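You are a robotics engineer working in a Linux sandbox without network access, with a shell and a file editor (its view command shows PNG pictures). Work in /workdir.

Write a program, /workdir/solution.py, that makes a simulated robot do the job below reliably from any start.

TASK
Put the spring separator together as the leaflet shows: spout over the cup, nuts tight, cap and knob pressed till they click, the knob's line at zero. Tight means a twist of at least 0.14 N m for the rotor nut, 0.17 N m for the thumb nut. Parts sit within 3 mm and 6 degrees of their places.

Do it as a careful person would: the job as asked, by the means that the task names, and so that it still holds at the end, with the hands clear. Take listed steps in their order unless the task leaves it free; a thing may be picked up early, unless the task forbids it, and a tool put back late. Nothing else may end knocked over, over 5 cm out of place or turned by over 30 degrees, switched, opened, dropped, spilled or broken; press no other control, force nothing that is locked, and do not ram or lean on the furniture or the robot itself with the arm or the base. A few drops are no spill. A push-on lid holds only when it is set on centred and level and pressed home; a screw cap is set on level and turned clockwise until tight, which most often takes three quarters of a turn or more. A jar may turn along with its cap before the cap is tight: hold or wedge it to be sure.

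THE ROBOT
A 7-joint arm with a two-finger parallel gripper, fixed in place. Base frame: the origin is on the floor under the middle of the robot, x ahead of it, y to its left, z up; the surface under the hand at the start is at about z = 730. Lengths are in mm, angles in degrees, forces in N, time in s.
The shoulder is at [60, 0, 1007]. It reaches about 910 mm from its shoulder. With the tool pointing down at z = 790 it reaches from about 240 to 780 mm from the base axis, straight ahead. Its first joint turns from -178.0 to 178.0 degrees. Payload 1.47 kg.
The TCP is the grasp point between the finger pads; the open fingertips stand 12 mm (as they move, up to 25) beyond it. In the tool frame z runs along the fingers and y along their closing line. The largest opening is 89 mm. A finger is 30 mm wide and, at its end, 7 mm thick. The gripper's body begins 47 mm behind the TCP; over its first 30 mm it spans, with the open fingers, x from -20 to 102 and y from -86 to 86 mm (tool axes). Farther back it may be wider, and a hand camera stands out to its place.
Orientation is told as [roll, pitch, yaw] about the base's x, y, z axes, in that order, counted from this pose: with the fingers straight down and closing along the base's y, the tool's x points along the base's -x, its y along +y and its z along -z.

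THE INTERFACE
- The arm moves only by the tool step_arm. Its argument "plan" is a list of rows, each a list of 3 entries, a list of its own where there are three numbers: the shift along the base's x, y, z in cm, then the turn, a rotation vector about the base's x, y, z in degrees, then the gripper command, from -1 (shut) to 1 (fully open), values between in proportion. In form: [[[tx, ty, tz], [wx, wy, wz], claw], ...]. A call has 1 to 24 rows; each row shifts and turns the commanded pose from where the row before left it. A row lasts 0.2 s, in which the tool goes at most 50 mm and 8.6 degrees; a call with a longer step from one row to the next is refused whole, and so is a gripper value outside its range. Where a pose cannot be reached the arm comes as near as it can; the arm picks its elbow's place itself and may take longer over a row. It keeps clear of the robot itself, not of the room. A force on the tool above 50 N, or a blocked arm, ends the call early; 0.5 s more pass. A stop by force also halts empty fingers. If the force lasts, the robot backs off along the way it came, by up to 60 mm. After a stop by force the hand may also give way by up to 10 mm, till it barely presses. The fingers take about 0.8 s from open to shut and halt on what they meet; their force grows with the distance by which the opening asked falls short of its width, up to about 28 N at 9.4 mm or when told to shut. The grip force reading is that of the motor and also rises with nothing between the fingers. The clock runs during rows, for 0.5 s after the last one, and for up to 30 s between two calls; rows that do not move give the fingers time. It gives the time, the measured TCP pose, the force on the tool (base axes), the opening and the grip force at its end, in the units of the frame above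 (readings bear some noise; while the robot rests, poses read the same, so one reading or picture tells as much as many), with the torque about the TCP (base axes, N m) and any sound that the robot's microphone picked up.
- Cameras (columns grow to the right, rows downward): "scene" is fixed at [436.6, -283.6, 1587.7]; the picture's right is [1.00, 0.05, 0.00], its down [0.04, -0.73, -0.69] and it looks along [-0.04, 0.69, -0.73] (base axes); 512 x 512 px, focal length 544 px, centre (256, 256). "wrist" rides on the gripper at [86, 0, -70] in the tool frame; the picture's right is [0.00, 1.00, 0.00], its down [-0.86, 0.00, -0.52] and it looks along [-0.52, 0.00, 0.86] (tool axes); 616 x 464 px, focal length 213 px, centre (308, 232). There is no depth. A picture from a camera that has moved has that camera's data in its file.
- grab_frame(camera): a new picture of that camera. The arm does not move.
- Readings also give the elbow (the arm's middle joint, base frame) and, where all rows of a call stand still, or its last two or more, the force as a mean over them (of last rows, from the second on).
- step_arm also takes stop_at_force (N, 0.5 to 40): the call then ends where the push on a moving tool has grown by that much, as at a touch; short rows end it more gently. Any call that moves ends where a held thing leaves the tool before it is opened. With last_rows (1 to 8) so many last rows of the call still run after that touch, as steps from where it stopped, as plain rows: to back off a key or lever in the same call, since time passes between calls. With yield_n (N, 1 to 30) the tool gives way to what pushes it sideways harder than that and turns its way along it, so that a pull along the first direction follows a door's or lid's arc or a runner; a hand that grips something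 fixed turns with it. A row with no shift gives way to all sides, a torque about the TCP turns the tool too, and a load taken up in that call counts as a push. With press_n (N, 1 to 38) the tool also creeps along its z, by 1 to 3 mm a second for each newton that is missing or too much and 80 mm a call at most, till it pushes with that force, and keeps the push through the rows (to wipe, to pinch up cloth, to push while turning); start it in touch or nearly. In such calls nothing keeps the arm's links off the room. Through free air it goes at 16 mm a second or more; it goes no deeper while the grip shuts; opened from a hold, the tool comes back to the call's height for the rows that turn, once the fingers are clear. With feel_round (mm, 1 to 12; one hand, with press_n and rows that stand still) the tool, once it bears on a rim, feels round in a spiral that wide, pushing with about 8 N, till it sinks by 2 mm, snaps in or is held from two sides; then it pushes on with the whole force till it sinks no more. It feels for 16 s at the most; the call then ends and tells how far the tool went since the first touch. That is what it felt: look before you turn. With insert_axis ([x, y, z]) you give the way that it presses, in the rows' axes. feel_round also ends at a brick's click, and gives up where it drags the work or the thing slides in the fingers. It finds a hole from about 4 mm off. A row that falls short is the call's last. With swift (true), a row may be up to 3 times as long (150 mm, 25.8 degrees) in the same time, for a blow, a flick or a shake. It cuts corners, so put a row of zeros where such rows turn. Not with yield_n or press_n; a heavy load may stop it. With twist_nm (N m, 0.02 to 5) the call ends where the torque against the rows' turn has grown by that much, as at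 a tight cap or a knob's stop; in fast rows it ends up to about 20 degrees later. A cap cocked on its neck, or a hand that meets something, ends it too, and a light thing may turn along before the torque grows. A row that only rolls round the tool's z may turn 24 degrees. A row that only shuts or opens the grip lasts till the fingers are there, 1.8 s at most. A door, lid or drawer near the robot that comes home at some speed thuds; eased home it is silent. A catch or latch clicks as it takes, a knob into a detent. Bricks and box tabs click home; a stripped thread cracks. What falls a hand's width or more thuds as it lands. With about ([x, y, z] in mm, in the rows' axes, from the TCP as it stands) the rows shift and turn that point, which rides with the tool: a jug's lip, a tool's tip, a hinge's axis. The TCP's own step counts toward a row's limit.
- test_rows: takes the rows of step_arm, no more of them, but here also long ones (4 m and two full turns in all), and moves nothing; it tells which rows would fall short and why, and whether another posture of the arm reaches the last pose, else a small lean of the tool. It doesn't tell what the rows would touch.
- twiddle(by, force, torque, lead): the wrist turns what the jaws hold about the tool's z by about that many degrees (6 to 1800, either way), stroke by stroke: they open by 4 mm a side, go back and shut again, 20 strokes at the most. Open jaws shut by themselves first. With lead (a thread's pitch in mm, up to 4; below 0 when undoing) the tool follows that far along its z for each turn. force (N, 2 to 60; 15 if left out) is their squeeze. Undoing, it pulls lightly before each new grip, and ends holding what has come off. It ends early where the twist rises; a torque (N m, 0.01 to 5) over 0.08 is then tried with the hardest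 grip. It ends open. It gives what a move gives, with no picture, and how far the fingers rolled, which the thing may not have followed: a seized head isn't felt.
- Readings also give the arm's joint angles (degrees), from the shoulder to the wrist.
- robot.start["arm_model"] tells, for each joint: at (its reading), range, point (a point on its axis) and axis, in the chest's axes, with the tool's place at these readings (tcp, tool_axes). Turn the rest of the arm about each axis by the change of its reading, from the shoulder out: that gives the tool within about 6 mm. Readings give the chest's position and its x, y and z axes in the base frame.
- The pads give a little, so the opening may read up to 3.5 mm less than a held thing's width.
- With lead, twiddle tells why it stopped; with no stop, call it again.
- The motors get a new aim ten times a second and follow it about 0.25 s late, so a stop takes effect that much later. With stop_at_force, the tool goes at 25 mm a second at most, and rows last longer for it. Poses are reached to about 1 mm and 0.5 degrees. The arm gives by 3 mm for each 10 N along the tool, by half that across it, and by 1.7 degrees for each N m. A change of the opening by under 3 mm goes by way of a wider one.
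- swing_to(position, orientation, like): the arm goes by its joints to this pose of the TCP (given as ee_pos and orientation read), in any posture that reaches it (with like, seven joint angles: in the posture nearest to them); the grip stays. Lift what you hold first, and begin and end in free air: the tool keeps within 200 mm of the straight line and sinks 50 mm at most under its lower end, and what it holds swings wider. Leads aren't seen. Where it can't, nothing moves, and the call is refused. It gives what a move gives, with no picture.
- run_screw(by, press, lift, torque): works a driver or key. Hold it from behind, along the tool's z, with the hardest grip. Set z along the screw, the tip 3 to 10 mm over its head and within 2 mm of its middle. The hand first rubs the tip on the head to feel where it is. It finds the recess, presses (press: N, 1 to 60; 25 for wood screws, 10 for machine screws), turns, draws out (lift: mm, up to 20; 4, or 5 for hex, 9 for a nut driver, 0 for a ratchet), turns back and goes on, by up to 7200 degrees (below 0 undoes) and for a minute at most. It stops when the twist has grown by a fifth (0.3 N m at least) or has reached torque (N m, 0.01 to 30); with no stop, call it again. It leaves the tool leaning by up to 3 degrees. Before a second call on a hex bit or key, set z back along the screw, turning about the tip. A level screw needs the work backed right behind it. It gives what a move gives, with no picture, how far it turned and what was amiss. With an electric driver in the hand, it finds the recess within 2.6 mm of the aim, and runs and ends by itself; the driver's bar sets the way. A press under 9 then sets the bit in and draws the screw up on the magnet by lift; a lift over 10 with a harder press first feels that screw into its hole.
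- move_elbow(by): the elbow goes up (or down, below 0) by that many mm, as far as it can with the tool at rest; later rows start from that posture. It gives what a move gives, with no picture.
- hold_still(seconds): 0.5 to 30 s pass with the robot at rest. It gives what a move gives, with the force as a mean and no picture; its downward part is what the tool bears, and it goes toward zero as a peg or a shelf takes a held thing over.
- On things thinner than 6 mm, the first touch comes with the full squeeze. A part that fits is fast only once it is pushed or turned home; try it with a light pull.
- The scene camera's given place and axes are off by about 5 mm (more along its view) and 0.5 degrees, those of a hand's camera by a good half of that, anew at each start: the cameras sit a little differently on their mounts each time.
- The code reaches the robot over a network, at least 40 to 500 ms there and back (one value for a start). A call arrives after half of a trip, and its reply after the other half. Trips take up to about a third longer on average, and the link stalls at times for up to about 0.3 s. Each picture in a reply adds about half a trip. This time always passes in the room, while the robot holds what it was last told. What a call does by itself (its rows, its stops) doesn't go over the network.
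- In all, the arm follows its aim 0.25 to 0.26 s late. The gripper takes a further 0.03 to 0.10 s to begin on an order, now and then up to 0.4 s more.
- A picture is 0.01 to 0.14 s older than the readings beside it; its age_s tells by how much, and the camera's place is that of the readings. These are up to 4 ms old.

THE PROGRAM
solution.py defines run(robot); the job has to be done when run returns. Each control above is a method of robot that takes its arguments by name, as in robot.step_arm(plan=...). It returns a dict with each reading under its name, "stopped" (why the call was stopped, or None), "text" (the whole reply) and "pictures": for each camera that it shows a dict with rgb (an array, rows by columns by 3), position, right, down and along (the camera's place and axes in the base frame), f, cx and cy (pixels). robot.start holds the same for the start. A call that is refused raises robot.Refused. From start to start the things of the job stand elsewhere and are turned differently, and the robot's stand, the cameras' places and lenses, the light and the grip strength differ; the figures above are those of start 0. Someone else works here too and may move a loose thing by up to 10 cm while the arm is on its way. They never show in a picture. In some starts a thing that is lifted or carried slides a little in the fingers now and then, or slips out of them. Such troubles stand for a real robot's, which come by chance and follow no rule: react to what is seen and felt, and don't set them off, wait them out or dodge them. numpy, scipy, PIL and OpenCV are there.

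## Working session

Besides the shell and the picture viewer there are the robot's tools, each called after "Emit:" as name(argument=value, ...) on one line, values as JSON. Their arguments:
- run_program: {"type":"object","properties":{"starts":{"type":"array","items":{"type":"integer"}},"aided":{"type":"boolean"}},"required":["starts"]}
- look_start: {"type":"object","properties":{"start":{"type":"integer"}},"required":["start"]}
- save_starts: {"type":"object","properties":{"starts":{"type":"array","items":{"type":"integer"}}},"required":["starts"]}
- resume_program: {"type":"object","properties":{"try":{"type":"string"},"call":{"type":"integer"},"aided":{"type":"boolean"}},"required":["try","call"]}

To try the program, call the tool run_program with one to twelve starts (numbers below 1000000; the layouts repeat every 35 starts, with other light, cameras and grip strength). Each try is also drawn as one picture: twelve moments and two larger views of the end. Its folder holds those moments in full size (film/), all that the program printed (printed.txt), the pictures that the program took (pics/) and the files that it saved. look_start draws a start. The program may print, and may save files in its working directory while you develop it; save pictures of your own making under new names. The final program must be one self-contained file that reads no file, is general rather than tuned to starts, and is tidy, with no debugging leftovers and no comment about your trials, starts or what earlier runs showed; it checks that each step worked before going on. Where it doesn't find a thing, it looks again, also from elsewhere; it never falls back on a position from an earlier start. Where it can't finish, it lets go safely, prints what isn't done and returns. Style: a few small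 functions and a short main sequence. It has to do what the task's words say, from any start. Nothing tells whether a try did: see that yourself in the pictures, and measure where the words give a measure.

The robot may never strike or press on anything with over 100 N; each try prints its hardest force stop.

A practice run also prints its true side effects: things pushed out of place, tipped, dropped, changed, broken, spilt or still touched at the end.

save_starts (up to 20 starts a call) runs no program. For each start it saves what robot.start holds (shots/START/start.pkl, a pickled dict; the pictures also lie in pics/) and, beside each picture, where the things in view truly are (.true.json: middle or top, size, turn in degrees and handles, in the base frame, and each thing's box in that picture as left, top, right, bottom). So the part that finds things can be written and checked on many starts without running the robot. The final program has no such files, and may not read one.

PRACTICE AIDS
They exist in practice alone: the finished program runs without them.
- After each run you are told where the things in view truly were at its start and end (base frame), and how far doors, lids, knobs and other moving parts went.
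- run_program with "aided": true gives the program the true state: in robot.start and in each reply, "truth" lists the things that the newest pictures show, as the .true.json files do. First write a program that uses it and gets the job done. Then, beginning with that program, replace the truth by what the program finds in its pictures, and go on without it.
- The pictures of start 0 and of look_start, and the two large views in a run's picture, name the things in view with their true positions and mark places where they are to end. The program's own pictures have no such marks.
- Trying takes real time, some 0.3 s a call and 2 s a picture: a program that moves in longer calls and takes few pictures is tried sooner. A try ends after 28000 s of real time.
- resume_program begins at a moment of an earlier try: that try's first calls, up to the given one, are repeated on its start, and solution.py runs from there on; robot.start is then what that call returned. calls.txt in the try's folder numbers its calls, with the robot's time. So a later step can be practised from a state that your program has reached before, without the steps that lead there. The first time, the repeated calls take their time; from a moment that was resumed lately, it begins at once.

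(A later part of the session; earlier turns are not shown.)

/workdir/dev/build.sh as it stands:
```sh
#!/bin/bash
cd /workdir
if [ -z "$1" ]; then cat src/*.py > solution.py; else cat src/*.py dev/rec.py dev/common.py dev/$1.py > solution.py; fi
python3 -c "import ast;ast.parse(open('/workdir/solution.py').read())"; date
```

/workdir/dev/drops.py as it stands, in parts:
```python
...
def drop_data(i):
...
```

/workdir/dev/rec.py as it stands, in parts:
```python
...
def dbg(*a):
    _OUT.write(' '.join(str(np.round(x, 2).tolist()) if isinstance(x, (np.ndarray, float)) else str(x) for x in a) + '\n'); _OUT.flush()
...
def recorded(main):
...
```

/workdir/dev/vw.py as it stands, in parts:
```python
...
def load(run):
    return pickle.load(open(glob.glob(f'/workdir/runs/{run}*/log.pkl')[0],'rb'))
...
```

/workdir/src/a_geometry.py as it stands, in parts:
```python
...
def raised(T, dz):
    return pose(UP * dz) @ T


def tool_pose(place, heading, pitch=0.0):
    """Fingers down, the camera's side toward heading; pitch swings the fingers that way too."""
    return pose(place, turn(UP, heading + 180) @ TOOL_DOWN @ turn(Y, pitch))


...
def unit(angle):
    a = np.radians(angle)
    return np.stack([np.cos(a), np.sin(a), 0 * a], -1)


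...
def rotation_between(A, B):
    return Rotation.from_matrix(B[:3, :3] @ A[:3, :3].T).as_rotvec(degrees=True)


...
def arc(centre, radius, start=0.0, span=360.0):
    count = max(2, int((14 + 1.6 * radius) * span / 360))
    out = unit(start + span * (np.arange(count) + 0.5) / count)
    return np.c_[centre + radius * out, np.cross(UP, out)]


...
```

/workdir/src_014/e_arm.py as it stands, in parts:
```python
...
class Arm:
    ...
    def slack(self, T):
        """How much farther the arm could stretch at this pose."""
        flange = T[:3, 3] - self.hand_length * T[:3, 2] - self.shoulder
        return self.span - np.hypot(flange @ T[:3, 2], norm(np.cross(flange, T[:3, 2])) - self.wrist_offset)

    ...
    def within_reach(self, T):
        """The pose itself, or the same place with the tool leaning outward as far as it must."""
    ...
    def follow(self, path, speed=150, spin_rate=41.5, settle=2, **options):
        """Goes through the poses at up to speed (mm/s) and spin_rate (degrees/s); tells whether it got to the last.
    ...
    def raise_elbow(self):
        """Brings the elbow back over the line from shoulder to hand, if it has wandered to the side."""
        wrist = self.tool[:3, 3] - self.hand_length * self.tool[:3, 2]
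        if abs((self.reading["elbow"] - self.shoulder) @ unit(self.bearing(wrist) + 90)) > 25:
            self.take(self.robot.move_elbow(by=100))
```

View /workdir/v/a.png

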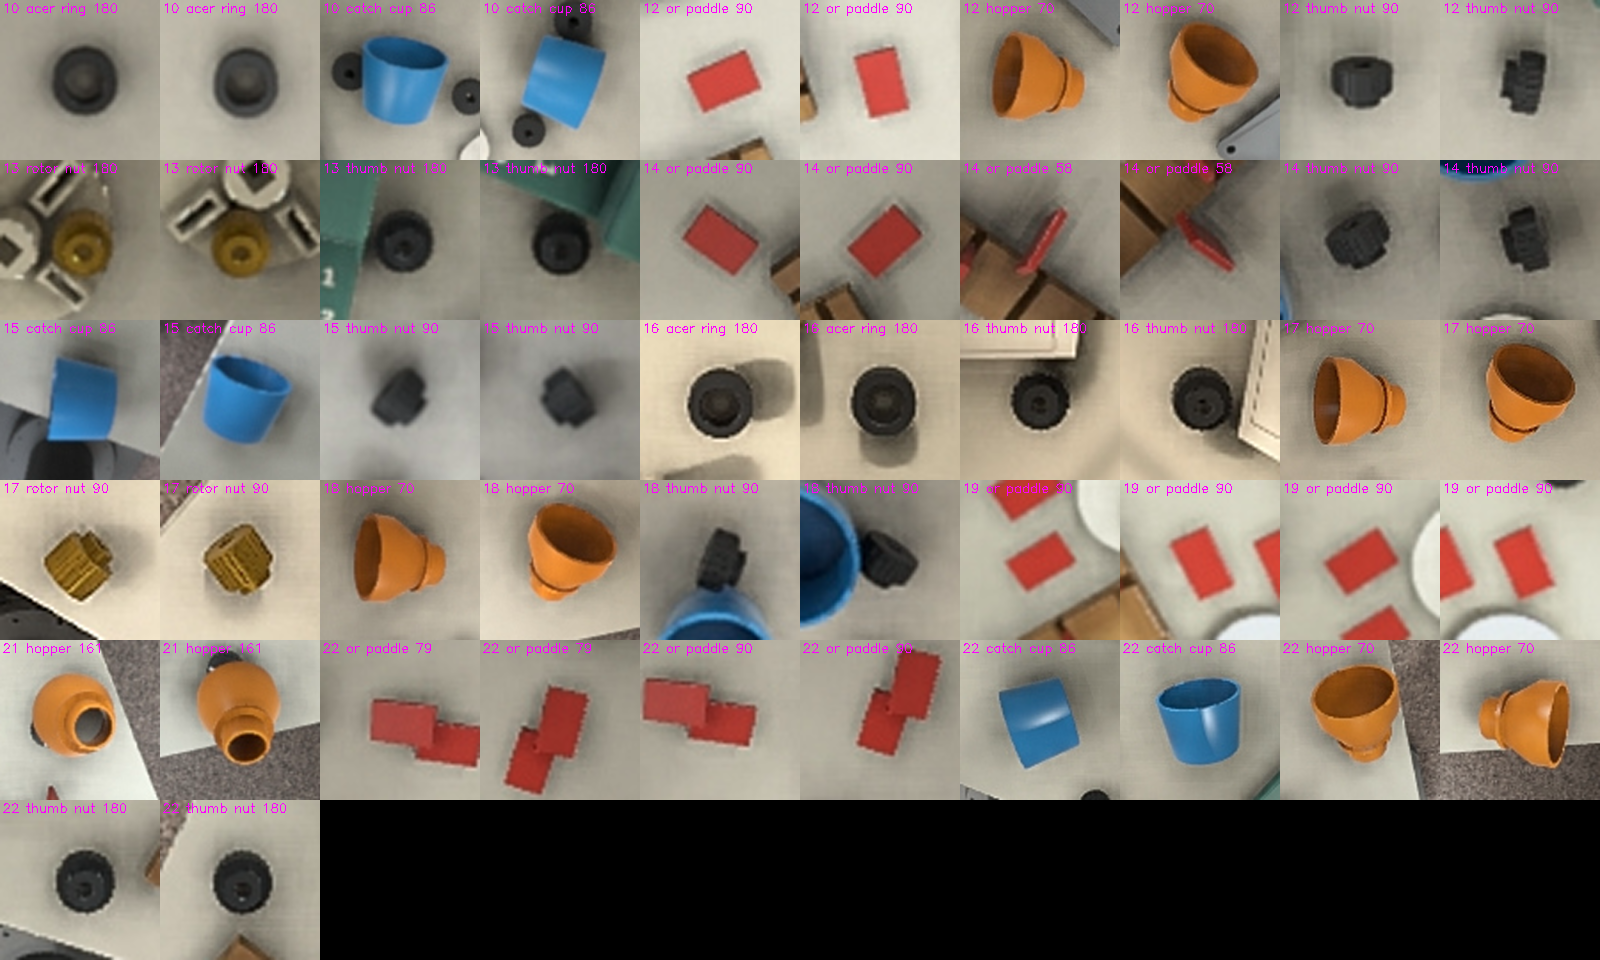

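```bash
cd /workdir
dev/py -c "
import pickle,numpy as np
s=pickle.load(open('/workdir/shots/0/start.pkl','rb')); m=s['arm_model']
for k in m: print(k,m[k])"
cat > dev/e8.py <<'EOF'
def main(robot):
    arm=Arm(robot)
    for radius in (400,480,560,640,720):
        A=arm.within_reach(tool_pose(np.r_[(arm.shoulder+radius*unit(45))[:2],1000],45))
        arm.follow(arm.arc(arm.aim,A),speed=200); arm.raise_elbow()
        out=[]
        for pitch in (66,-28):
          for twist in (-140,-120,-90,-60,-30,0,30,60,90,120,140):
            B=tool_pose(np.r_[A[:2,3],760],45+twist,pitch)
            path=arm.arc(arm.aim,raised(B,100))+[B]; rows=[]; last=arm.aim
            for T in path:
                rows.append([[float(v)/10 for v in T[:3,3]-last[:3,3]],[float(v) for v in rotation_between(last,T)],1.0]); last=T
            r=robot.test_rows(plan=rows)
            dbg(radius,pitch,twist,round(arm.slack(B)),r['text'].replace('\n',' | ')[:260])
run=recorded(main)
EOF
dev/build.sh e8
```

```text
at [69.17, 4.74, 0.11, 103.95, -0.01, 71.3, -110.72]
range [[-175.0, 175.0], [-116.0, 118.0], [-175.0, 175.0], [-3.0, 181.0], [-175.0, 175.0], [-95.0, 178.0], [-175.0, 175.0]]
point [[60.0, 0.0, 0.0], [60.0, 0.0, 0.0], [68.6, 22.6, 292.0], [87.1, 71.6, 287.7], [210.7, 398.2, 251.3], [210.7, 398.2, 251.3], [237.6, 469.3, 154.3]]
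axis [[0.0, 0.0, 1.0], [-0.9346, 0.3557, 0.0], [0.0294, 0.0772, 0.9966], [-0.9353, 0.3539, 0.0002], [0.3352, 0.886, -0.3205], [-0.9353, 0.3538, -0.0001], [0.0001, 0.0, -1.0]]
slides [False, False, False, False, False, False, False]
tcp [237.6, 469.3, 4.5]
tool_axes [[-1.0, 0.0, -0.0001], [0.0, 1.0, 0.0], [0.0001, 0.0, -1.0]]
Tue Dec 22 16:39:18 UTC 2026
```

Emit:
run_program(starts=[0], aided=true)

```text
start 0: the program ran to its end; ended at 34 s after 116 calls; force stops 0; side effects: none; picture: runs/016_start0/film.png
truly, at the start (base frame, mm): spacer ring middle [138.0, 445.0, 735.0], turned -168.0 degrees; rotor middle [237.0, 615.0, 743.0], turned -148.0 degrees; rotor paddle middle [323.0, 230.0, 749.0], turned 50.0 degrees; rotor paddle middle [347.0, 209.0, 749.0], turned 50.0 degrees; rotor paddle middle [372.0, 188.0, 749.0], turned 50.0 degrees; rotor paddle middle [396.0, 168.0, 749.0], turned 50.0 degrees; liner ring middle [92.0, 677.0, 750.0], turned 150.0 degrees; catch cup middle [393.0, 306.0, 750.0], turned 94.0 degrees; separator drum middle [188.0, 799.0, 774.0], turned -128.0 degrees; drum lid middle [661.0, 378.0, 744.0], turned 177.0 degrees; hopper middle [584.0, 257.0, 756.0], turned -43.0 degrees; rotor nut middle [31.0, 562.0, 741.0], turned -153.0 degrees; thumb nut middle [487.0, 368.0, 738.0], turned 100.0 degrees; thumb nut middle [507.0, 425.0, 738.0], turned 177.0 degrees; hopper cap middle [483.0, 217.0, 742.0], turned 30.0 degrees; speed knob middle [529.0, 318.0, 738.0], turned -46.0 degrees
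truly, at the end (base frame, mm): rotor middle [237.0, 615.0, 743.0], turned -148.0 degrees; rotor paddle middle [323.0, 230.0, 749.0], turned 50.0 degrees; rotor paddle middle [347.0, 209.0, 749.0], turned 50.0 degrees; rotor paddle middle [372.0, 188.0, 749.0], turned 50.0 degrees; rotor paddle middle [396.0, 168.0, 749.0], turned 50.0 degrees; liner ring middle [92.0, 677.0, 750.0], turned 150.0 degrees; catch cup middle [393.0, 306.0, 750.0], turned 94.0 degrees; separator drum middle [188.0, 799.0, 774.0], turned -128.0 degrees; drum lid middle [661.0, 378.0, 744.0], turned 177.0 degrees; hopper middle [584.0, 257.0, 756.0], turned -43.0 degrees; rotor nut middle [31.0, 562.0, 741.0], turned -153.0 degrees; thumb nut middle [487.0, 368.0, 738.0], turned 100.0 degrees; thumb nut middle [507.0, 425.0, 738.0], turned 177.0 degrees; hopper cap middle [483.0, 217.0, 742.0], turned 30.0 degrees; speed knob middle [529.0, 318.0, 738.0], turned -46.0 degrees; separator leaflet middle [625.0, 724.0, 863.0], turned -47.0 degrees
```

```bash
cd /workdir; grep -v "^   #" runs/016_start0/dbg.txt | cut -c1-150 | awk '{k=$1" "$2; $1="";$2=""; if(k!=p)printf "\n%s:\n",k; p=k; print}' | awk 'length<60{printf "%s ;",substr($0,1,22);next}{print "\n"$0}' | head -70
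```

```text
 ;400 66: ;  -140 92 every row is ;  -120 141 every row i ;  -90 239 every row is ;  -60 347 every row is ;  -30 428 every row is ;  0 429 every row is i ;  30 428 every row is  ;  60 347 every row is  ;  90 239 every row is  ;  120 141 every row is ;  140 92 every row is  ; ;400 -28: ;  -140 397 every row i ;  -120 366 every row i ;  -90 307 every row is ;  -60 252 every row is ;  -30 214 every row is ;  0 200 every row is i ;  30 214 every row is  ;  60 252 every row is  ;  90 307 every row is  ;  120 366 every row is ;  140 397 every row is ; ;480 66: ;  -140 16 every row is ;  -120 69 every row is ;  -90 171 every row is ;  -60 283 every row is ;  -30 360 every row is ;  0 353 every row is i ;  30 360 every row is  ;  60 283 every row is  ;  90 171 every row is  ;  120 69 every row is  ;  140 16 every row is  ; ;480 -28: ;  -140 319 every row i ;  -120 288 every row i ;  -90 230 every row is ;  -60 174 every row is ;  -30 134 every row is ;  0 120 every row is i ;  30 134 every row is  ;  60 174 every row is  ;  90 230 every row is  ;  120 288 every row is ;  140 319 every row is ; ;560 66: ;
  -140 -61 would fall short: row 14 (row 14: the arm is stretched; short by 88.0 mm and 19.0 degrees; no clear posture reaches the last pose from

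  -120 -5 would fall short: row 14 (row 14: the arm is stretched; short by 25.0 mm and 0.0 degrees; no clear posture reaches the last pose from h
  -90 101 every row is ;  -60 213 every row is ;  -30 288 every row is ;  0 276 every row is i ;  30 288 every row is  ;  60 213 every row is  ;  90 101 every row is  ;
  120 -5 would fall short: row 14 (row 14: the arm is stretched; short by 25.0 mm and 0.0 degrees; no clear posture reaches the last pose from he

  140 -61 would fall short: row 14 (row 14: the arm is stretched; short by 91.0 mm and 19.0 degrees; no clear posture reaches the last pose from
 ;560 -28: ;  -140 241 every row i ;  -120 210 every row i ;  -90 152 every row is ;  -60 95 every row is  ;  -30 55 every row is  ;  0 40 every row is in ;  30 55 every row is i ;  60 95 every row is i ;  90 152 every row is  ;  120 210 every row is ;  140 241 every row is ; ;640 66: ;
  -140 -138 would fall short: row 14 (row 14: the arm is stretched; short by 96.0 mm and 41.0 degrees; no clear posture reaches the last pose fro

  -120 -80 would fall short: row 14 (row 14: the arm is stretched; short by 92.0 mm and 28.0 degrees; no clear posture reaches the last pose from
  -90 29 every row is  ;  -60 141 every row is ;  -30 214 every row is ;  0 209 every row is i ;  30 214 every row is  ;  60 141 every row is  ;  90 29 every row is i ;
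  120 -80 would fall short: row 14 (row 14: the arm is stretched; short by 92.0 mm and 28.0 degrees; no clear posture reaches the last pose from

  140 -138 would fall short: row 14 (row 14: the arm is stretched; short by 96.0 mm and 41.0 degrees; no clear posture reaches the last pose from
 ;640 -28: ;  -140 162 every row i ;  -120 132 every row i ;  -90 74 every row is  ;  -60 16 every row is  ;
  -30 -25 would fall short: row 14 (row 14: the arm is stretched; short by 60.0 mm and 5.0 degrees; no clear posture reaches the last pose from

  0 -40 would fall short: row 14 (row 14: the arm is stretched; short by 84.0 mm and 10.0 degrees; no clear posture reaches the last pose from h

  30 -25 would fall short: row 14 (row 14: the arm is stretched; short by 60.0 mm and 5.0 degrees; no clear posture reaches the last pose from h
  60 16 every row is i ;  90 74 every row is i ;  120 132 every row is ;  140 162 every row is ; ;720 66: ;
  -140 -216 would fall short: row 14 (row 14: the arm is stretched; short by 96.0 mm and 63.0 degrees; no clear posture reaches the last pose fro

  -120 -156 would fall short: row 14 (row 14: the arm is stretched; short by 96.0 mm and 56.0 degrees; no clear posture reaches the last pose fro

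  -90 -45 would fall short: row 14 (row 14: the arm is stretched; short by 88.0 mm and 20.0 degrees; no clear posture reaches the last pose from
  -60 67 every row is  ;  -30 138 every row is ;  0 137 every row is i ;  30 138 every row is  ;  60 67 every row is i ;
  90 -45 would fall short: row 14 (row 14: the arm is stretched; short by 87.0 mm and 20.0 degrees; no clear posture reaches the last pose from h

  120 -156 would fall short: row 14 (row 14: the arm is stretched; short by 95.0 mm and 56.0 degrees; no clear posture reaches the last pose from

  140 -216 would fall short: row 14 (row 14: the arm is stretched; short by 97.0 mm and 63.0 degrees; no clear posture reaches the last pose from
 ;720 -28: ;  -140 83 every row is ;  -120 53 every row is ;
  -90 -5 would fall short: row 14 (row 14: the arm is stretched; short by 25.0 mm and 1.0 degrees; no clear posture reaches the last pose from h

  -60 -63 would fall short: row 14 (row 14: the arm is stretched; short by 88.0 mm and 16.0 degrees; no clear posture reaches the last pose from

  -30 -105 would fall short: row 14 (row 14: the arm is stretched; short by 92.0 mm and 25.0 degrees; no clear posture reaches the last pose fro

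  0 -120 would fall short: row 14 (row 14: the arm is stretched; short by 93.0 mm and 28.0 degrees; no clear posture reaches the last pose from

  30 -105 would fall short: row 14 (row 14: the arm is stretched; short by 91.0 mm and 25.0 degrees; no clear posture reaches the last pose from

  60 -63 would fall short: row 14 (row 14: the arm is stretched; short by 87.0 mm and 16.0 degrees; no clear posture reaches the last pose from

  90 -5 would fall short: row 14 (row 14: the arm is stretched; short by 25.0 mm and 1.0 degrees; no clear posture reaches the last pose from he
  120 53 every row is  ;  140 83 every row is  ; ;real 45.03: ;  cpu 1.14 ;
```

```bash
cd /workdir; ls; ls src dev; wc -l src/*
```

```text
dev
pics
runs
shots
solution.py
src
src_012
src_014
src_old
start0
v
dev:
base0.pkl
bases.pkl
build.sh
common.py
core0.py
data.py
det.py
det2.py
det3.py
drop.py
drops.py
e4.py
e5.py
e6.py
e7.py
e8.py
ed.py
err.py
err2.py
explore1.py
explore2.py
explore3.py
full.py
hold_test.py
kn.py
lib.py
lib0.py
m1.py
m2.py
m3.py
m4.py
m5.py
meas.py
plan_test.py
py
r1.py
rec.py
s.sh
seat_test.py
t1.py
tune.py
vis0.py
vw.py

src:
a_geometry.py
b_kit.py
c_vision.py
d_finding.py
e_arm.py
f_plan.py
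g_bench.py
h_handling.py
i_job.py
  205 src/a_geometry.py
  117 src/b_kit.py
  154 src/c_vision.py
  130 src/d_finding.py
  134 src/e_arm.py
   75 src/f_plan.py
  147 src/g_bench.py
  242 src/h_handling.py
  147 src/i_job.py
 1351 total
```

```bash
cd /workdir; cat src/a_geometry.py src/b_kit.py
```

```text
"""Puts the spring separator together in the order of its leaflet.

Every thing is known as a small solid model whose edges are fitted to the hand camera's pictures.
Lengths are in mm and angles in degrees. Poses are 4 x 4 matrices in the robot's base frame.
"""
import re
from dataclasses import dataclass
from functools import cached_property
from itertools import product

import cv2
import numpy as np
from numpy.linalg import inv, norm
from scipy.spatial.distance import cdist
from scipy.spatial.transform import Rotation


class Trouble(Exception):
    """A step did not work out."""


# ---------------------------------------------------------------- poses

X, Y, UP = np.eye(3)
TOOL_DOWN = np.diag([-1.0, 1.0, -1.0])


def turn(axis, angle):
    return Rotation.from_rotvec(np.asarray(axis, float) * angle, degrees=True).as_matrix()


def pose(place=(0, 0, 0), axes=np.eye(3)):
    T = np.eye(4)
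    T[:3, :3], T[:3, 3] = axes, place
    return T


def upright(x, y, z, yaw=0.0):
    return pose((x, y, z), turn(UP, yaw))


def nudge(six):
    return pose(six[:3], turn(six[3:6], 1))


def raised(T, dz):
    return pose(UP * dz) @ T


def tool_pose(place, heading, pitch=0.0):
    """Fingers down, the camera's side toward heading; pitch swings the fingers that way too."""
    return pose(place, turn(UP, heading + 180) @ TOOL_DOWN @ turn(Y, pitch))


def carry_points(T, points):
    return np.asarray(points, float) @ T[:3, :3].T + T[:3, 3]


def unit(angle):
    a = np.radians(angle)
    return np.stack([np.cos(a), np.sin(a), 0 * a], -1)


def wrap(angle, period=360):
    return (angle + period / 2) % period - period / 2


def yaw_of(T):
    return np.degrees(np.arctan2(T[1, 0], T[0, 0]))


def tilt_of(T):
    return np.degrees(np.arccos(min(1.0, abs(T[2, 2]))))


def apart(A, B):
    return norm(A[:2, 3] - B[:2, 3])


def rotation_between(A, B):
    return Rotation.from_matrix(B[:3, :3] @ A[:3, :3].T).as_rotvec(degrees=True)


# ---------------------------------------------------------------- solids
# A solid tells which points are inside it. It lists the edges that a camera sees, and the lines that
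# cover its skin, as rows of point and tangent.

def line(a, b):
    a, b = np.array(a, float), np.array(b, float)
    count = int(2 + 1.1 * norm(b - a) ** 0.62)
    along = (np.arange(count) + 0.8) / (count + 0.6)
    return np.c_[a + along[:, None] * (b - a), np.tile((b - a) / norm(b - a), (count, 1))]


def arc(centre, radius, start=0.0, span=360.0):
    count = max(2, int((14 + 1.6 * radius) * span / 360))
    out = unit(start + span * (np.arange(count) + 0.5) / count)
    return np.c_[centre + radius * out, np.cross(UP, out)]


class Solid:
    @cached_property
    def bounds(self):
        points = skin_of([self])
        return np.array([points.min(0) - 0.3, points.max(0) + 0.3])


class Round(Solid):
    """An upright tube or cone; rims names the circles that show (b: bottom, t: top)."""

    def __init__(self, z, radius, bore=0.0, at=(0, 0), rims="bt"):
        self.z, self.at, self.rims = z, np.array([*at, 0.0]), rims
        self.radius, self.bore = np.resize(radius, 2), np.resize(bore, 2)

    def inside(self, P):
        r, z = np.hypot(P[..., 0] - self.at[0], P[..., 1] - self.at[1]), P[..., 2]
        return ((z > self.z[0]) & (z < self.z[1]) & (r < np.interp(z, self.z, self.radius) - 0.15)
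                & (r >= np.interp(z, self.z, self.bore) * 1.005))

    def edges(self, eye):
        found = [arc(self.at + UP * self.z[k], r) for k in (0, 1) if "bt"[k] in self.rims
                 for r in (self.radius[k], self.bore[k]) if r]
        e, height = eye - self.at, self.z[1] - self.z[0]
        graze = (self.radius[0] + np.diff(self.radius)[0] * (e[2] - self.z[0]) / height) / (norm(e[:2]) + 1e-6)
        if abs(graze) < 1 and height > 4.5:
            for side in (-1, 1):
                out = unit(np.degrees(np.arctan2(e[1], e[0]) + side * np.arccos(graze)))
                found.append(line(*(self.at + out * r + UP * z for r, z in zip(self.radius, self.z))))
        return found

    def skin(self):
        levels = np.linspace(*self.z, 2 + int(np.ptp(self.z) / 8))
        return [arc(self.at + UP * z, np.interp(z, self.z, self.radius)) for z in levels]


class Block(Solid):
    """A box; rims names the edges that show (b: bottom, t: top, v: upright)."""

    def __init__(self, x, y, z, axes=np.eye(3), rims="btv", solid=True):
        self.low, self.high = np.array([x, y, z], float).T
        self.axes, self.solid = axes, solid
        corners = [(x[0], y[0]), (x[1], y[0]), (x[1], y[1]), (x[0], y[1])]
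        self.frame = [(kind, line(axes @ a, axes @ b)) for p, q in zip(corners, corners[1:] + corners[:1])
                      for kind, a, b in (("b", (*p, z[0]), (*q, z[0])), ("t", (*p, z[1]), (*q, z[1])),
                                         ("v", (*p, z[0]), (*p, z[1])))]
        self.lines = [edge for kind, edge in self.frame if kind in rims]

    def inside(self, P):
        Q = P @ self.axes
        return ((Q > self.low + 0.1) & (Q < self.high - 0.1)).all(-1) & self.solid

    def edges(self, eye):
        return self.lines

    def skin(self):
        return [edge for _, edge in self.frame]


class Lozenge(Solid):
    """A plate stretched over a big circle and two small ones at either side of it."""

    def __init__(self, z, radius, ear, span):
        self.z, self.radius, self.tip = z, radius, span + ear
        angle = np.degrees(np.arccos((radius - ear) / span))
        self.normal, top = unit(angle), UP * z[1]
        self.lines = []
        for half in (0, 180):
            ear_at = top + span * unit(half)
            self.lines += [arc(top, radius, half + angle, 180 - 2 * angle), arc(ear_at, ear, half - angle, 2 * angle)]
            self.lines += [line(top + radius * n, ear_at + ear * n) for n in unit(half + np.array([-angle, angle]))]

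    def inside(self, P):
        Q = abs(P)
        return ((P[..., 2] > self.z[0]) & (P[..., 2] < self.z[1]) & (Q @ self.normal < self.radius - 0.3)
                & (Q[..., 0] < self.tip - 1) & (Q[..., 1] < self.radius - 1))

    def edges(self, eye):
        return self.lines

    def skin(self):
        return self.lines + [edge - (0, 0, np.ptp(self.z), 0, 0, 0) for edge in self.lines]


def edges_of(shape, eye):
    return np.vstack([edge for solid in shape for edge in solid.edges(eye)])


def skin_of(shape):
    return np.vstack([edge for solid in shape for edge in solid.skin()])[:, :3]


def hidden_by(shape, points, eye):
    """Which points the shape hides from the eye; a ray is tried where it crosses a solid's bounds."""
    length = norm(eye - points, axis=1)
    rays, hidden = (eye - points) / length[:, None] + 1e-9, np.zeros(len(points), bool)
    for solid in shape:
        cuts = (solid.bounds[:, None] - points) / rays
        near, far = np.maximum(cuts.min(0).max(1), 0.6), np.minimum(cuts.max(0).min(1), length)
        hit = far > near
        if hit.any():
            along = near[hit, None] + (far - near)[hit, None] * np.linspace(0, 1, 32) ** 1.6
            hidden[hit] |= solid.inside(points[hit, None] + along[..., None] * rays[hit, None]).any(1)
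    return hidden


# ---------------------------------------------------------------- the kit
# The base's frame lies on the table under the spindle: x along the tie rods, -y toward the cup.
# A part's frame lies in the middle of its underside. A tint is log(R/G), log(B/G) and log(G),
# counted from the table's own.

TABLE_Z = 730.0
PITCH = 1.0
RODS = (-68.0, 68.0)
QUARTERS = (0, 90, 180, 270)
BASE = [Block((-87, 87), (-65.3, 65), (0, 48.2), rims="tv"), Block((-87, 87), (-137.1, -60), (0, 14.5), rims="t"),
        Round((48, 51.9), 47.25, rims="t"), *(Round((54, 156), 2.85, at=(x, 0), rims="") for x in RODS),
        Round((52, 61.5), 7.6, rims=""), Block((-5, 5), (-5, 5), (62, 86), rims="v"), Round((86, 99), 2.9, rims="")]
PADDLE_REST = [Block((-15.6, 15.6), (-61.8, 61.8), (0, 11.6), rims="t")]
LEAFLET = np.array([(x, 0.35 * z, z) for x in range(-220, 221, 10) for z in range(0, 271, 10)])


@dataclass(frozen=True)
class Grip:
    """A way to hold a part.

    width: what lies between the pads; spare: how much wider they open; low: the least height of the
    fingertips on the part; side: how far a pinched wall is from the part's axis.
    """
    width: float
    spare: float
    low: float
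    side: float = 0.0
    headings: tuple = tuple(range(0, 360, 15))


@dataclass(frozen=True)
class Looks:
    """From above a part has this tint within radius at this height; mark: points of a tint that tells its turn."""
    tint: tuple
    radius: float
    height: float
    mark: tuple = ()
    mark_tint: tuple = ()


@dataclass(frozen=True, eq=False)
class Kind:
    """A kind of part.

    sink: how far above its seat it first meets the machine; play: how far above its seat it is past every rim;
    ways: in how many turns it is alike;
    thread, snap: how much of the way home is screwed or pressed; tight: the twist (N m) that it must bear;
    stand: its height on the table.
    """
    name: str
    shape: list
    looks: Looks
    grips: list
    seats: list
    sink: float
    play: float
    ways: int = 24
    thread: float = 0.0
    snap: float = 0.0
    tight: float = 0.0
    stand: float = 0.0

    @cached_property
    def skin(self):
        return skin_of(self.shape)

    @cached_property
    def top(self):
        return self.skin[:, 2].max()


def wall_grips(width, low, radius):
    return [Grip(width, 16, low, side) for side in (-radius, radius)]


BLACK = (-0.02, 0.05, -0.9)
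KNOB = Kind("knob", [Round((0, 15.8), 12.1), Block((-1.2, 1.2), (1, 11), (15.8, 17), rims="t")],
            Looks(BLACK, 10, 16, tuple((0, y, 17) for y in range(5, 11)), (0, 0, 1)),
            [Grip(24.2, 12, 6)], [upright(60, -104, 16.7)], 9.3, 3.5, ways=1, snap=1.3)
CUP = Kind("cup", [Round((0, 40), (23, 27.3), (0, 24.8))], Looks((-1.14, 0.56, -1.08), 22, 40),
           [Grip(54, 12, 24)], [upright(0, -102, 16)], 6, 1.3)
SPACER = Kind("spacer", [Round((0, 10), 13.6, 8.3)], Looks(BLACK, 11, 10),
              [Grip(27.2, 12, 1.5)], [upright(0, 0, 53)], 47, 4.5)
ROTOR = Kind("rotor", [
    Round((0, 4.5), 44.05, rims="t"), Round((4.5, 26), 12.5, rims="t"),
    Block((-4.9, 4.9), (-4.9, 4.9), (25, 26), rims="t", solid=False),
    *(Block((18.3, 42.6), (-5, 5), (4.5, 13.6), turn(UP, a), "t") for a in QUARTERS),
    *(Block((21.3, 39.6), (-2.1, 2.1), (5, 13.6), turn(UP, a), "t", False) for a in QUARTERS)],
    Looks((0.02, -0.06, -0.15), 25, 13.6), [Grip(25, 12, 15)], [upright(0, 0, 63)], 37, 7, ways=4)
ROTOR_NUT = Kind("rotor nut", [Round((5.2, 22), 11.9), Round((21, 22), 3.4, rims="t"), Round((0, 5.2), 7.5, rims="")],
                 Looks((0.23, -0.88, -0.35), 10, 22), [Grip(23.8, 12, 8)], [upright(0, 0, 89)],
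                 11, 2.7, thread=6, tight=0.14)
PADDLE = Kind("paddle", [Block((-8.6, 8.6), (-1.95, 1.95), (0, 27.8))], Looks((0.9, -0.09, -0.8), 3, 22),
              [Grip(3.9, 9, 15, headings=(0, 180))], [upright(*(30.3 * unit(a))[:2], 68, a) for a in QUARTERS],
              9, 4.5, ways=2, stand=5)
LINER = Kind("liner", [Round((0, 40), 50.25, 48.1)], Looks((0, 0, -0.7), 40, 40),
             wall_grips(4.3, 27, 49), [upright(0, 0, 50)], 62, 2)
DRUM = Kind("drum", [Round((0, 88), 54.6, 51.6), Block((-13.3, 13.3), (-70.6, -41), (60.7, 86.4), turn(X, 22)),
                     Block((-13.5, 13.5), (-63.2, -53), (36, 70), rims="tv")],
            Looks((-0.06, 0.01, -0.06), 50, 88,
                  tuple((x, y, z) for x in range(-12, 13, 6) for y, z in ((-60, 62), (-70, 56), (-80, 52))), (1, -1, 0)),
            wall_grips(5.6, 64, 52.3), [upright(0, 0, 50)], 62, 5, ways=1)
LID = Kind("lid", [Lozenge((6, 10.5), 56.7, 10.5, 68), Round((10.5, 29), 21.1, 14.75, rims="t"),
                   *(Round((10, 10.9), 3.2, at=(x, 0), rims="t") for x in RODS)],
           Looks((-0.04, 0.08, -0.6), 30, 10), [Grip(42.2, 12, 13)], [upright(0, 0, 133)], 20, 2.5, ways=2)
THUMB_NUT = Kind("thumb nut", [Round((5.6, 16), 12.3), Round((15, 16), 3, rims="t"), Round((0, 5.6), 8, rims="")],
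                 Looks(BLACK, 10, 16), [Grip(24.6, 12, 4)], [upright(x, 0, 144) for x in RODS],
                 13, 3, thread=6, tight=0.17)
HOPPER = Kind("hopper", [Round((38.5, 52), 28, 25.1, rims="t"), Round((18, 38.5), (17, 28), rims=""),
                         Round((13.8, 16.8), 19.2), Round((0, 13.8), 13.7, rims="")],
              Looks((0.64, -0.9, -1.05), 22, 52), [Grip(56, 12, 37)], [upright(0, 0, 148.3)], 14, 6)
CAP = Kind("cap", [Round((6, 8.95), 28.6, rims="t"), Round((8.95, 24), 7.5, rims="t")], Looks((0, 0.03, 0.3), 24, 8.95),
           [Grip(15, 12, 10.5)], [upright(0, 0, 194.3)], 7, 2, snap=2)
LEAFLET_ORDER = (KNOB, CUP, SPACER, ROTOR, ROTOR_NUT, PADDLE, LINER, DRUM, LID, THUMB_NUT, HOPPER, CAP)
PLAINEST_FIRST = (CUP, HOPPER, ROTOR_NUT, PADDLE, LID, CAP, ROTOR, LINER, DRUM, KNOB, SPACER, THUMB_NUT)
```

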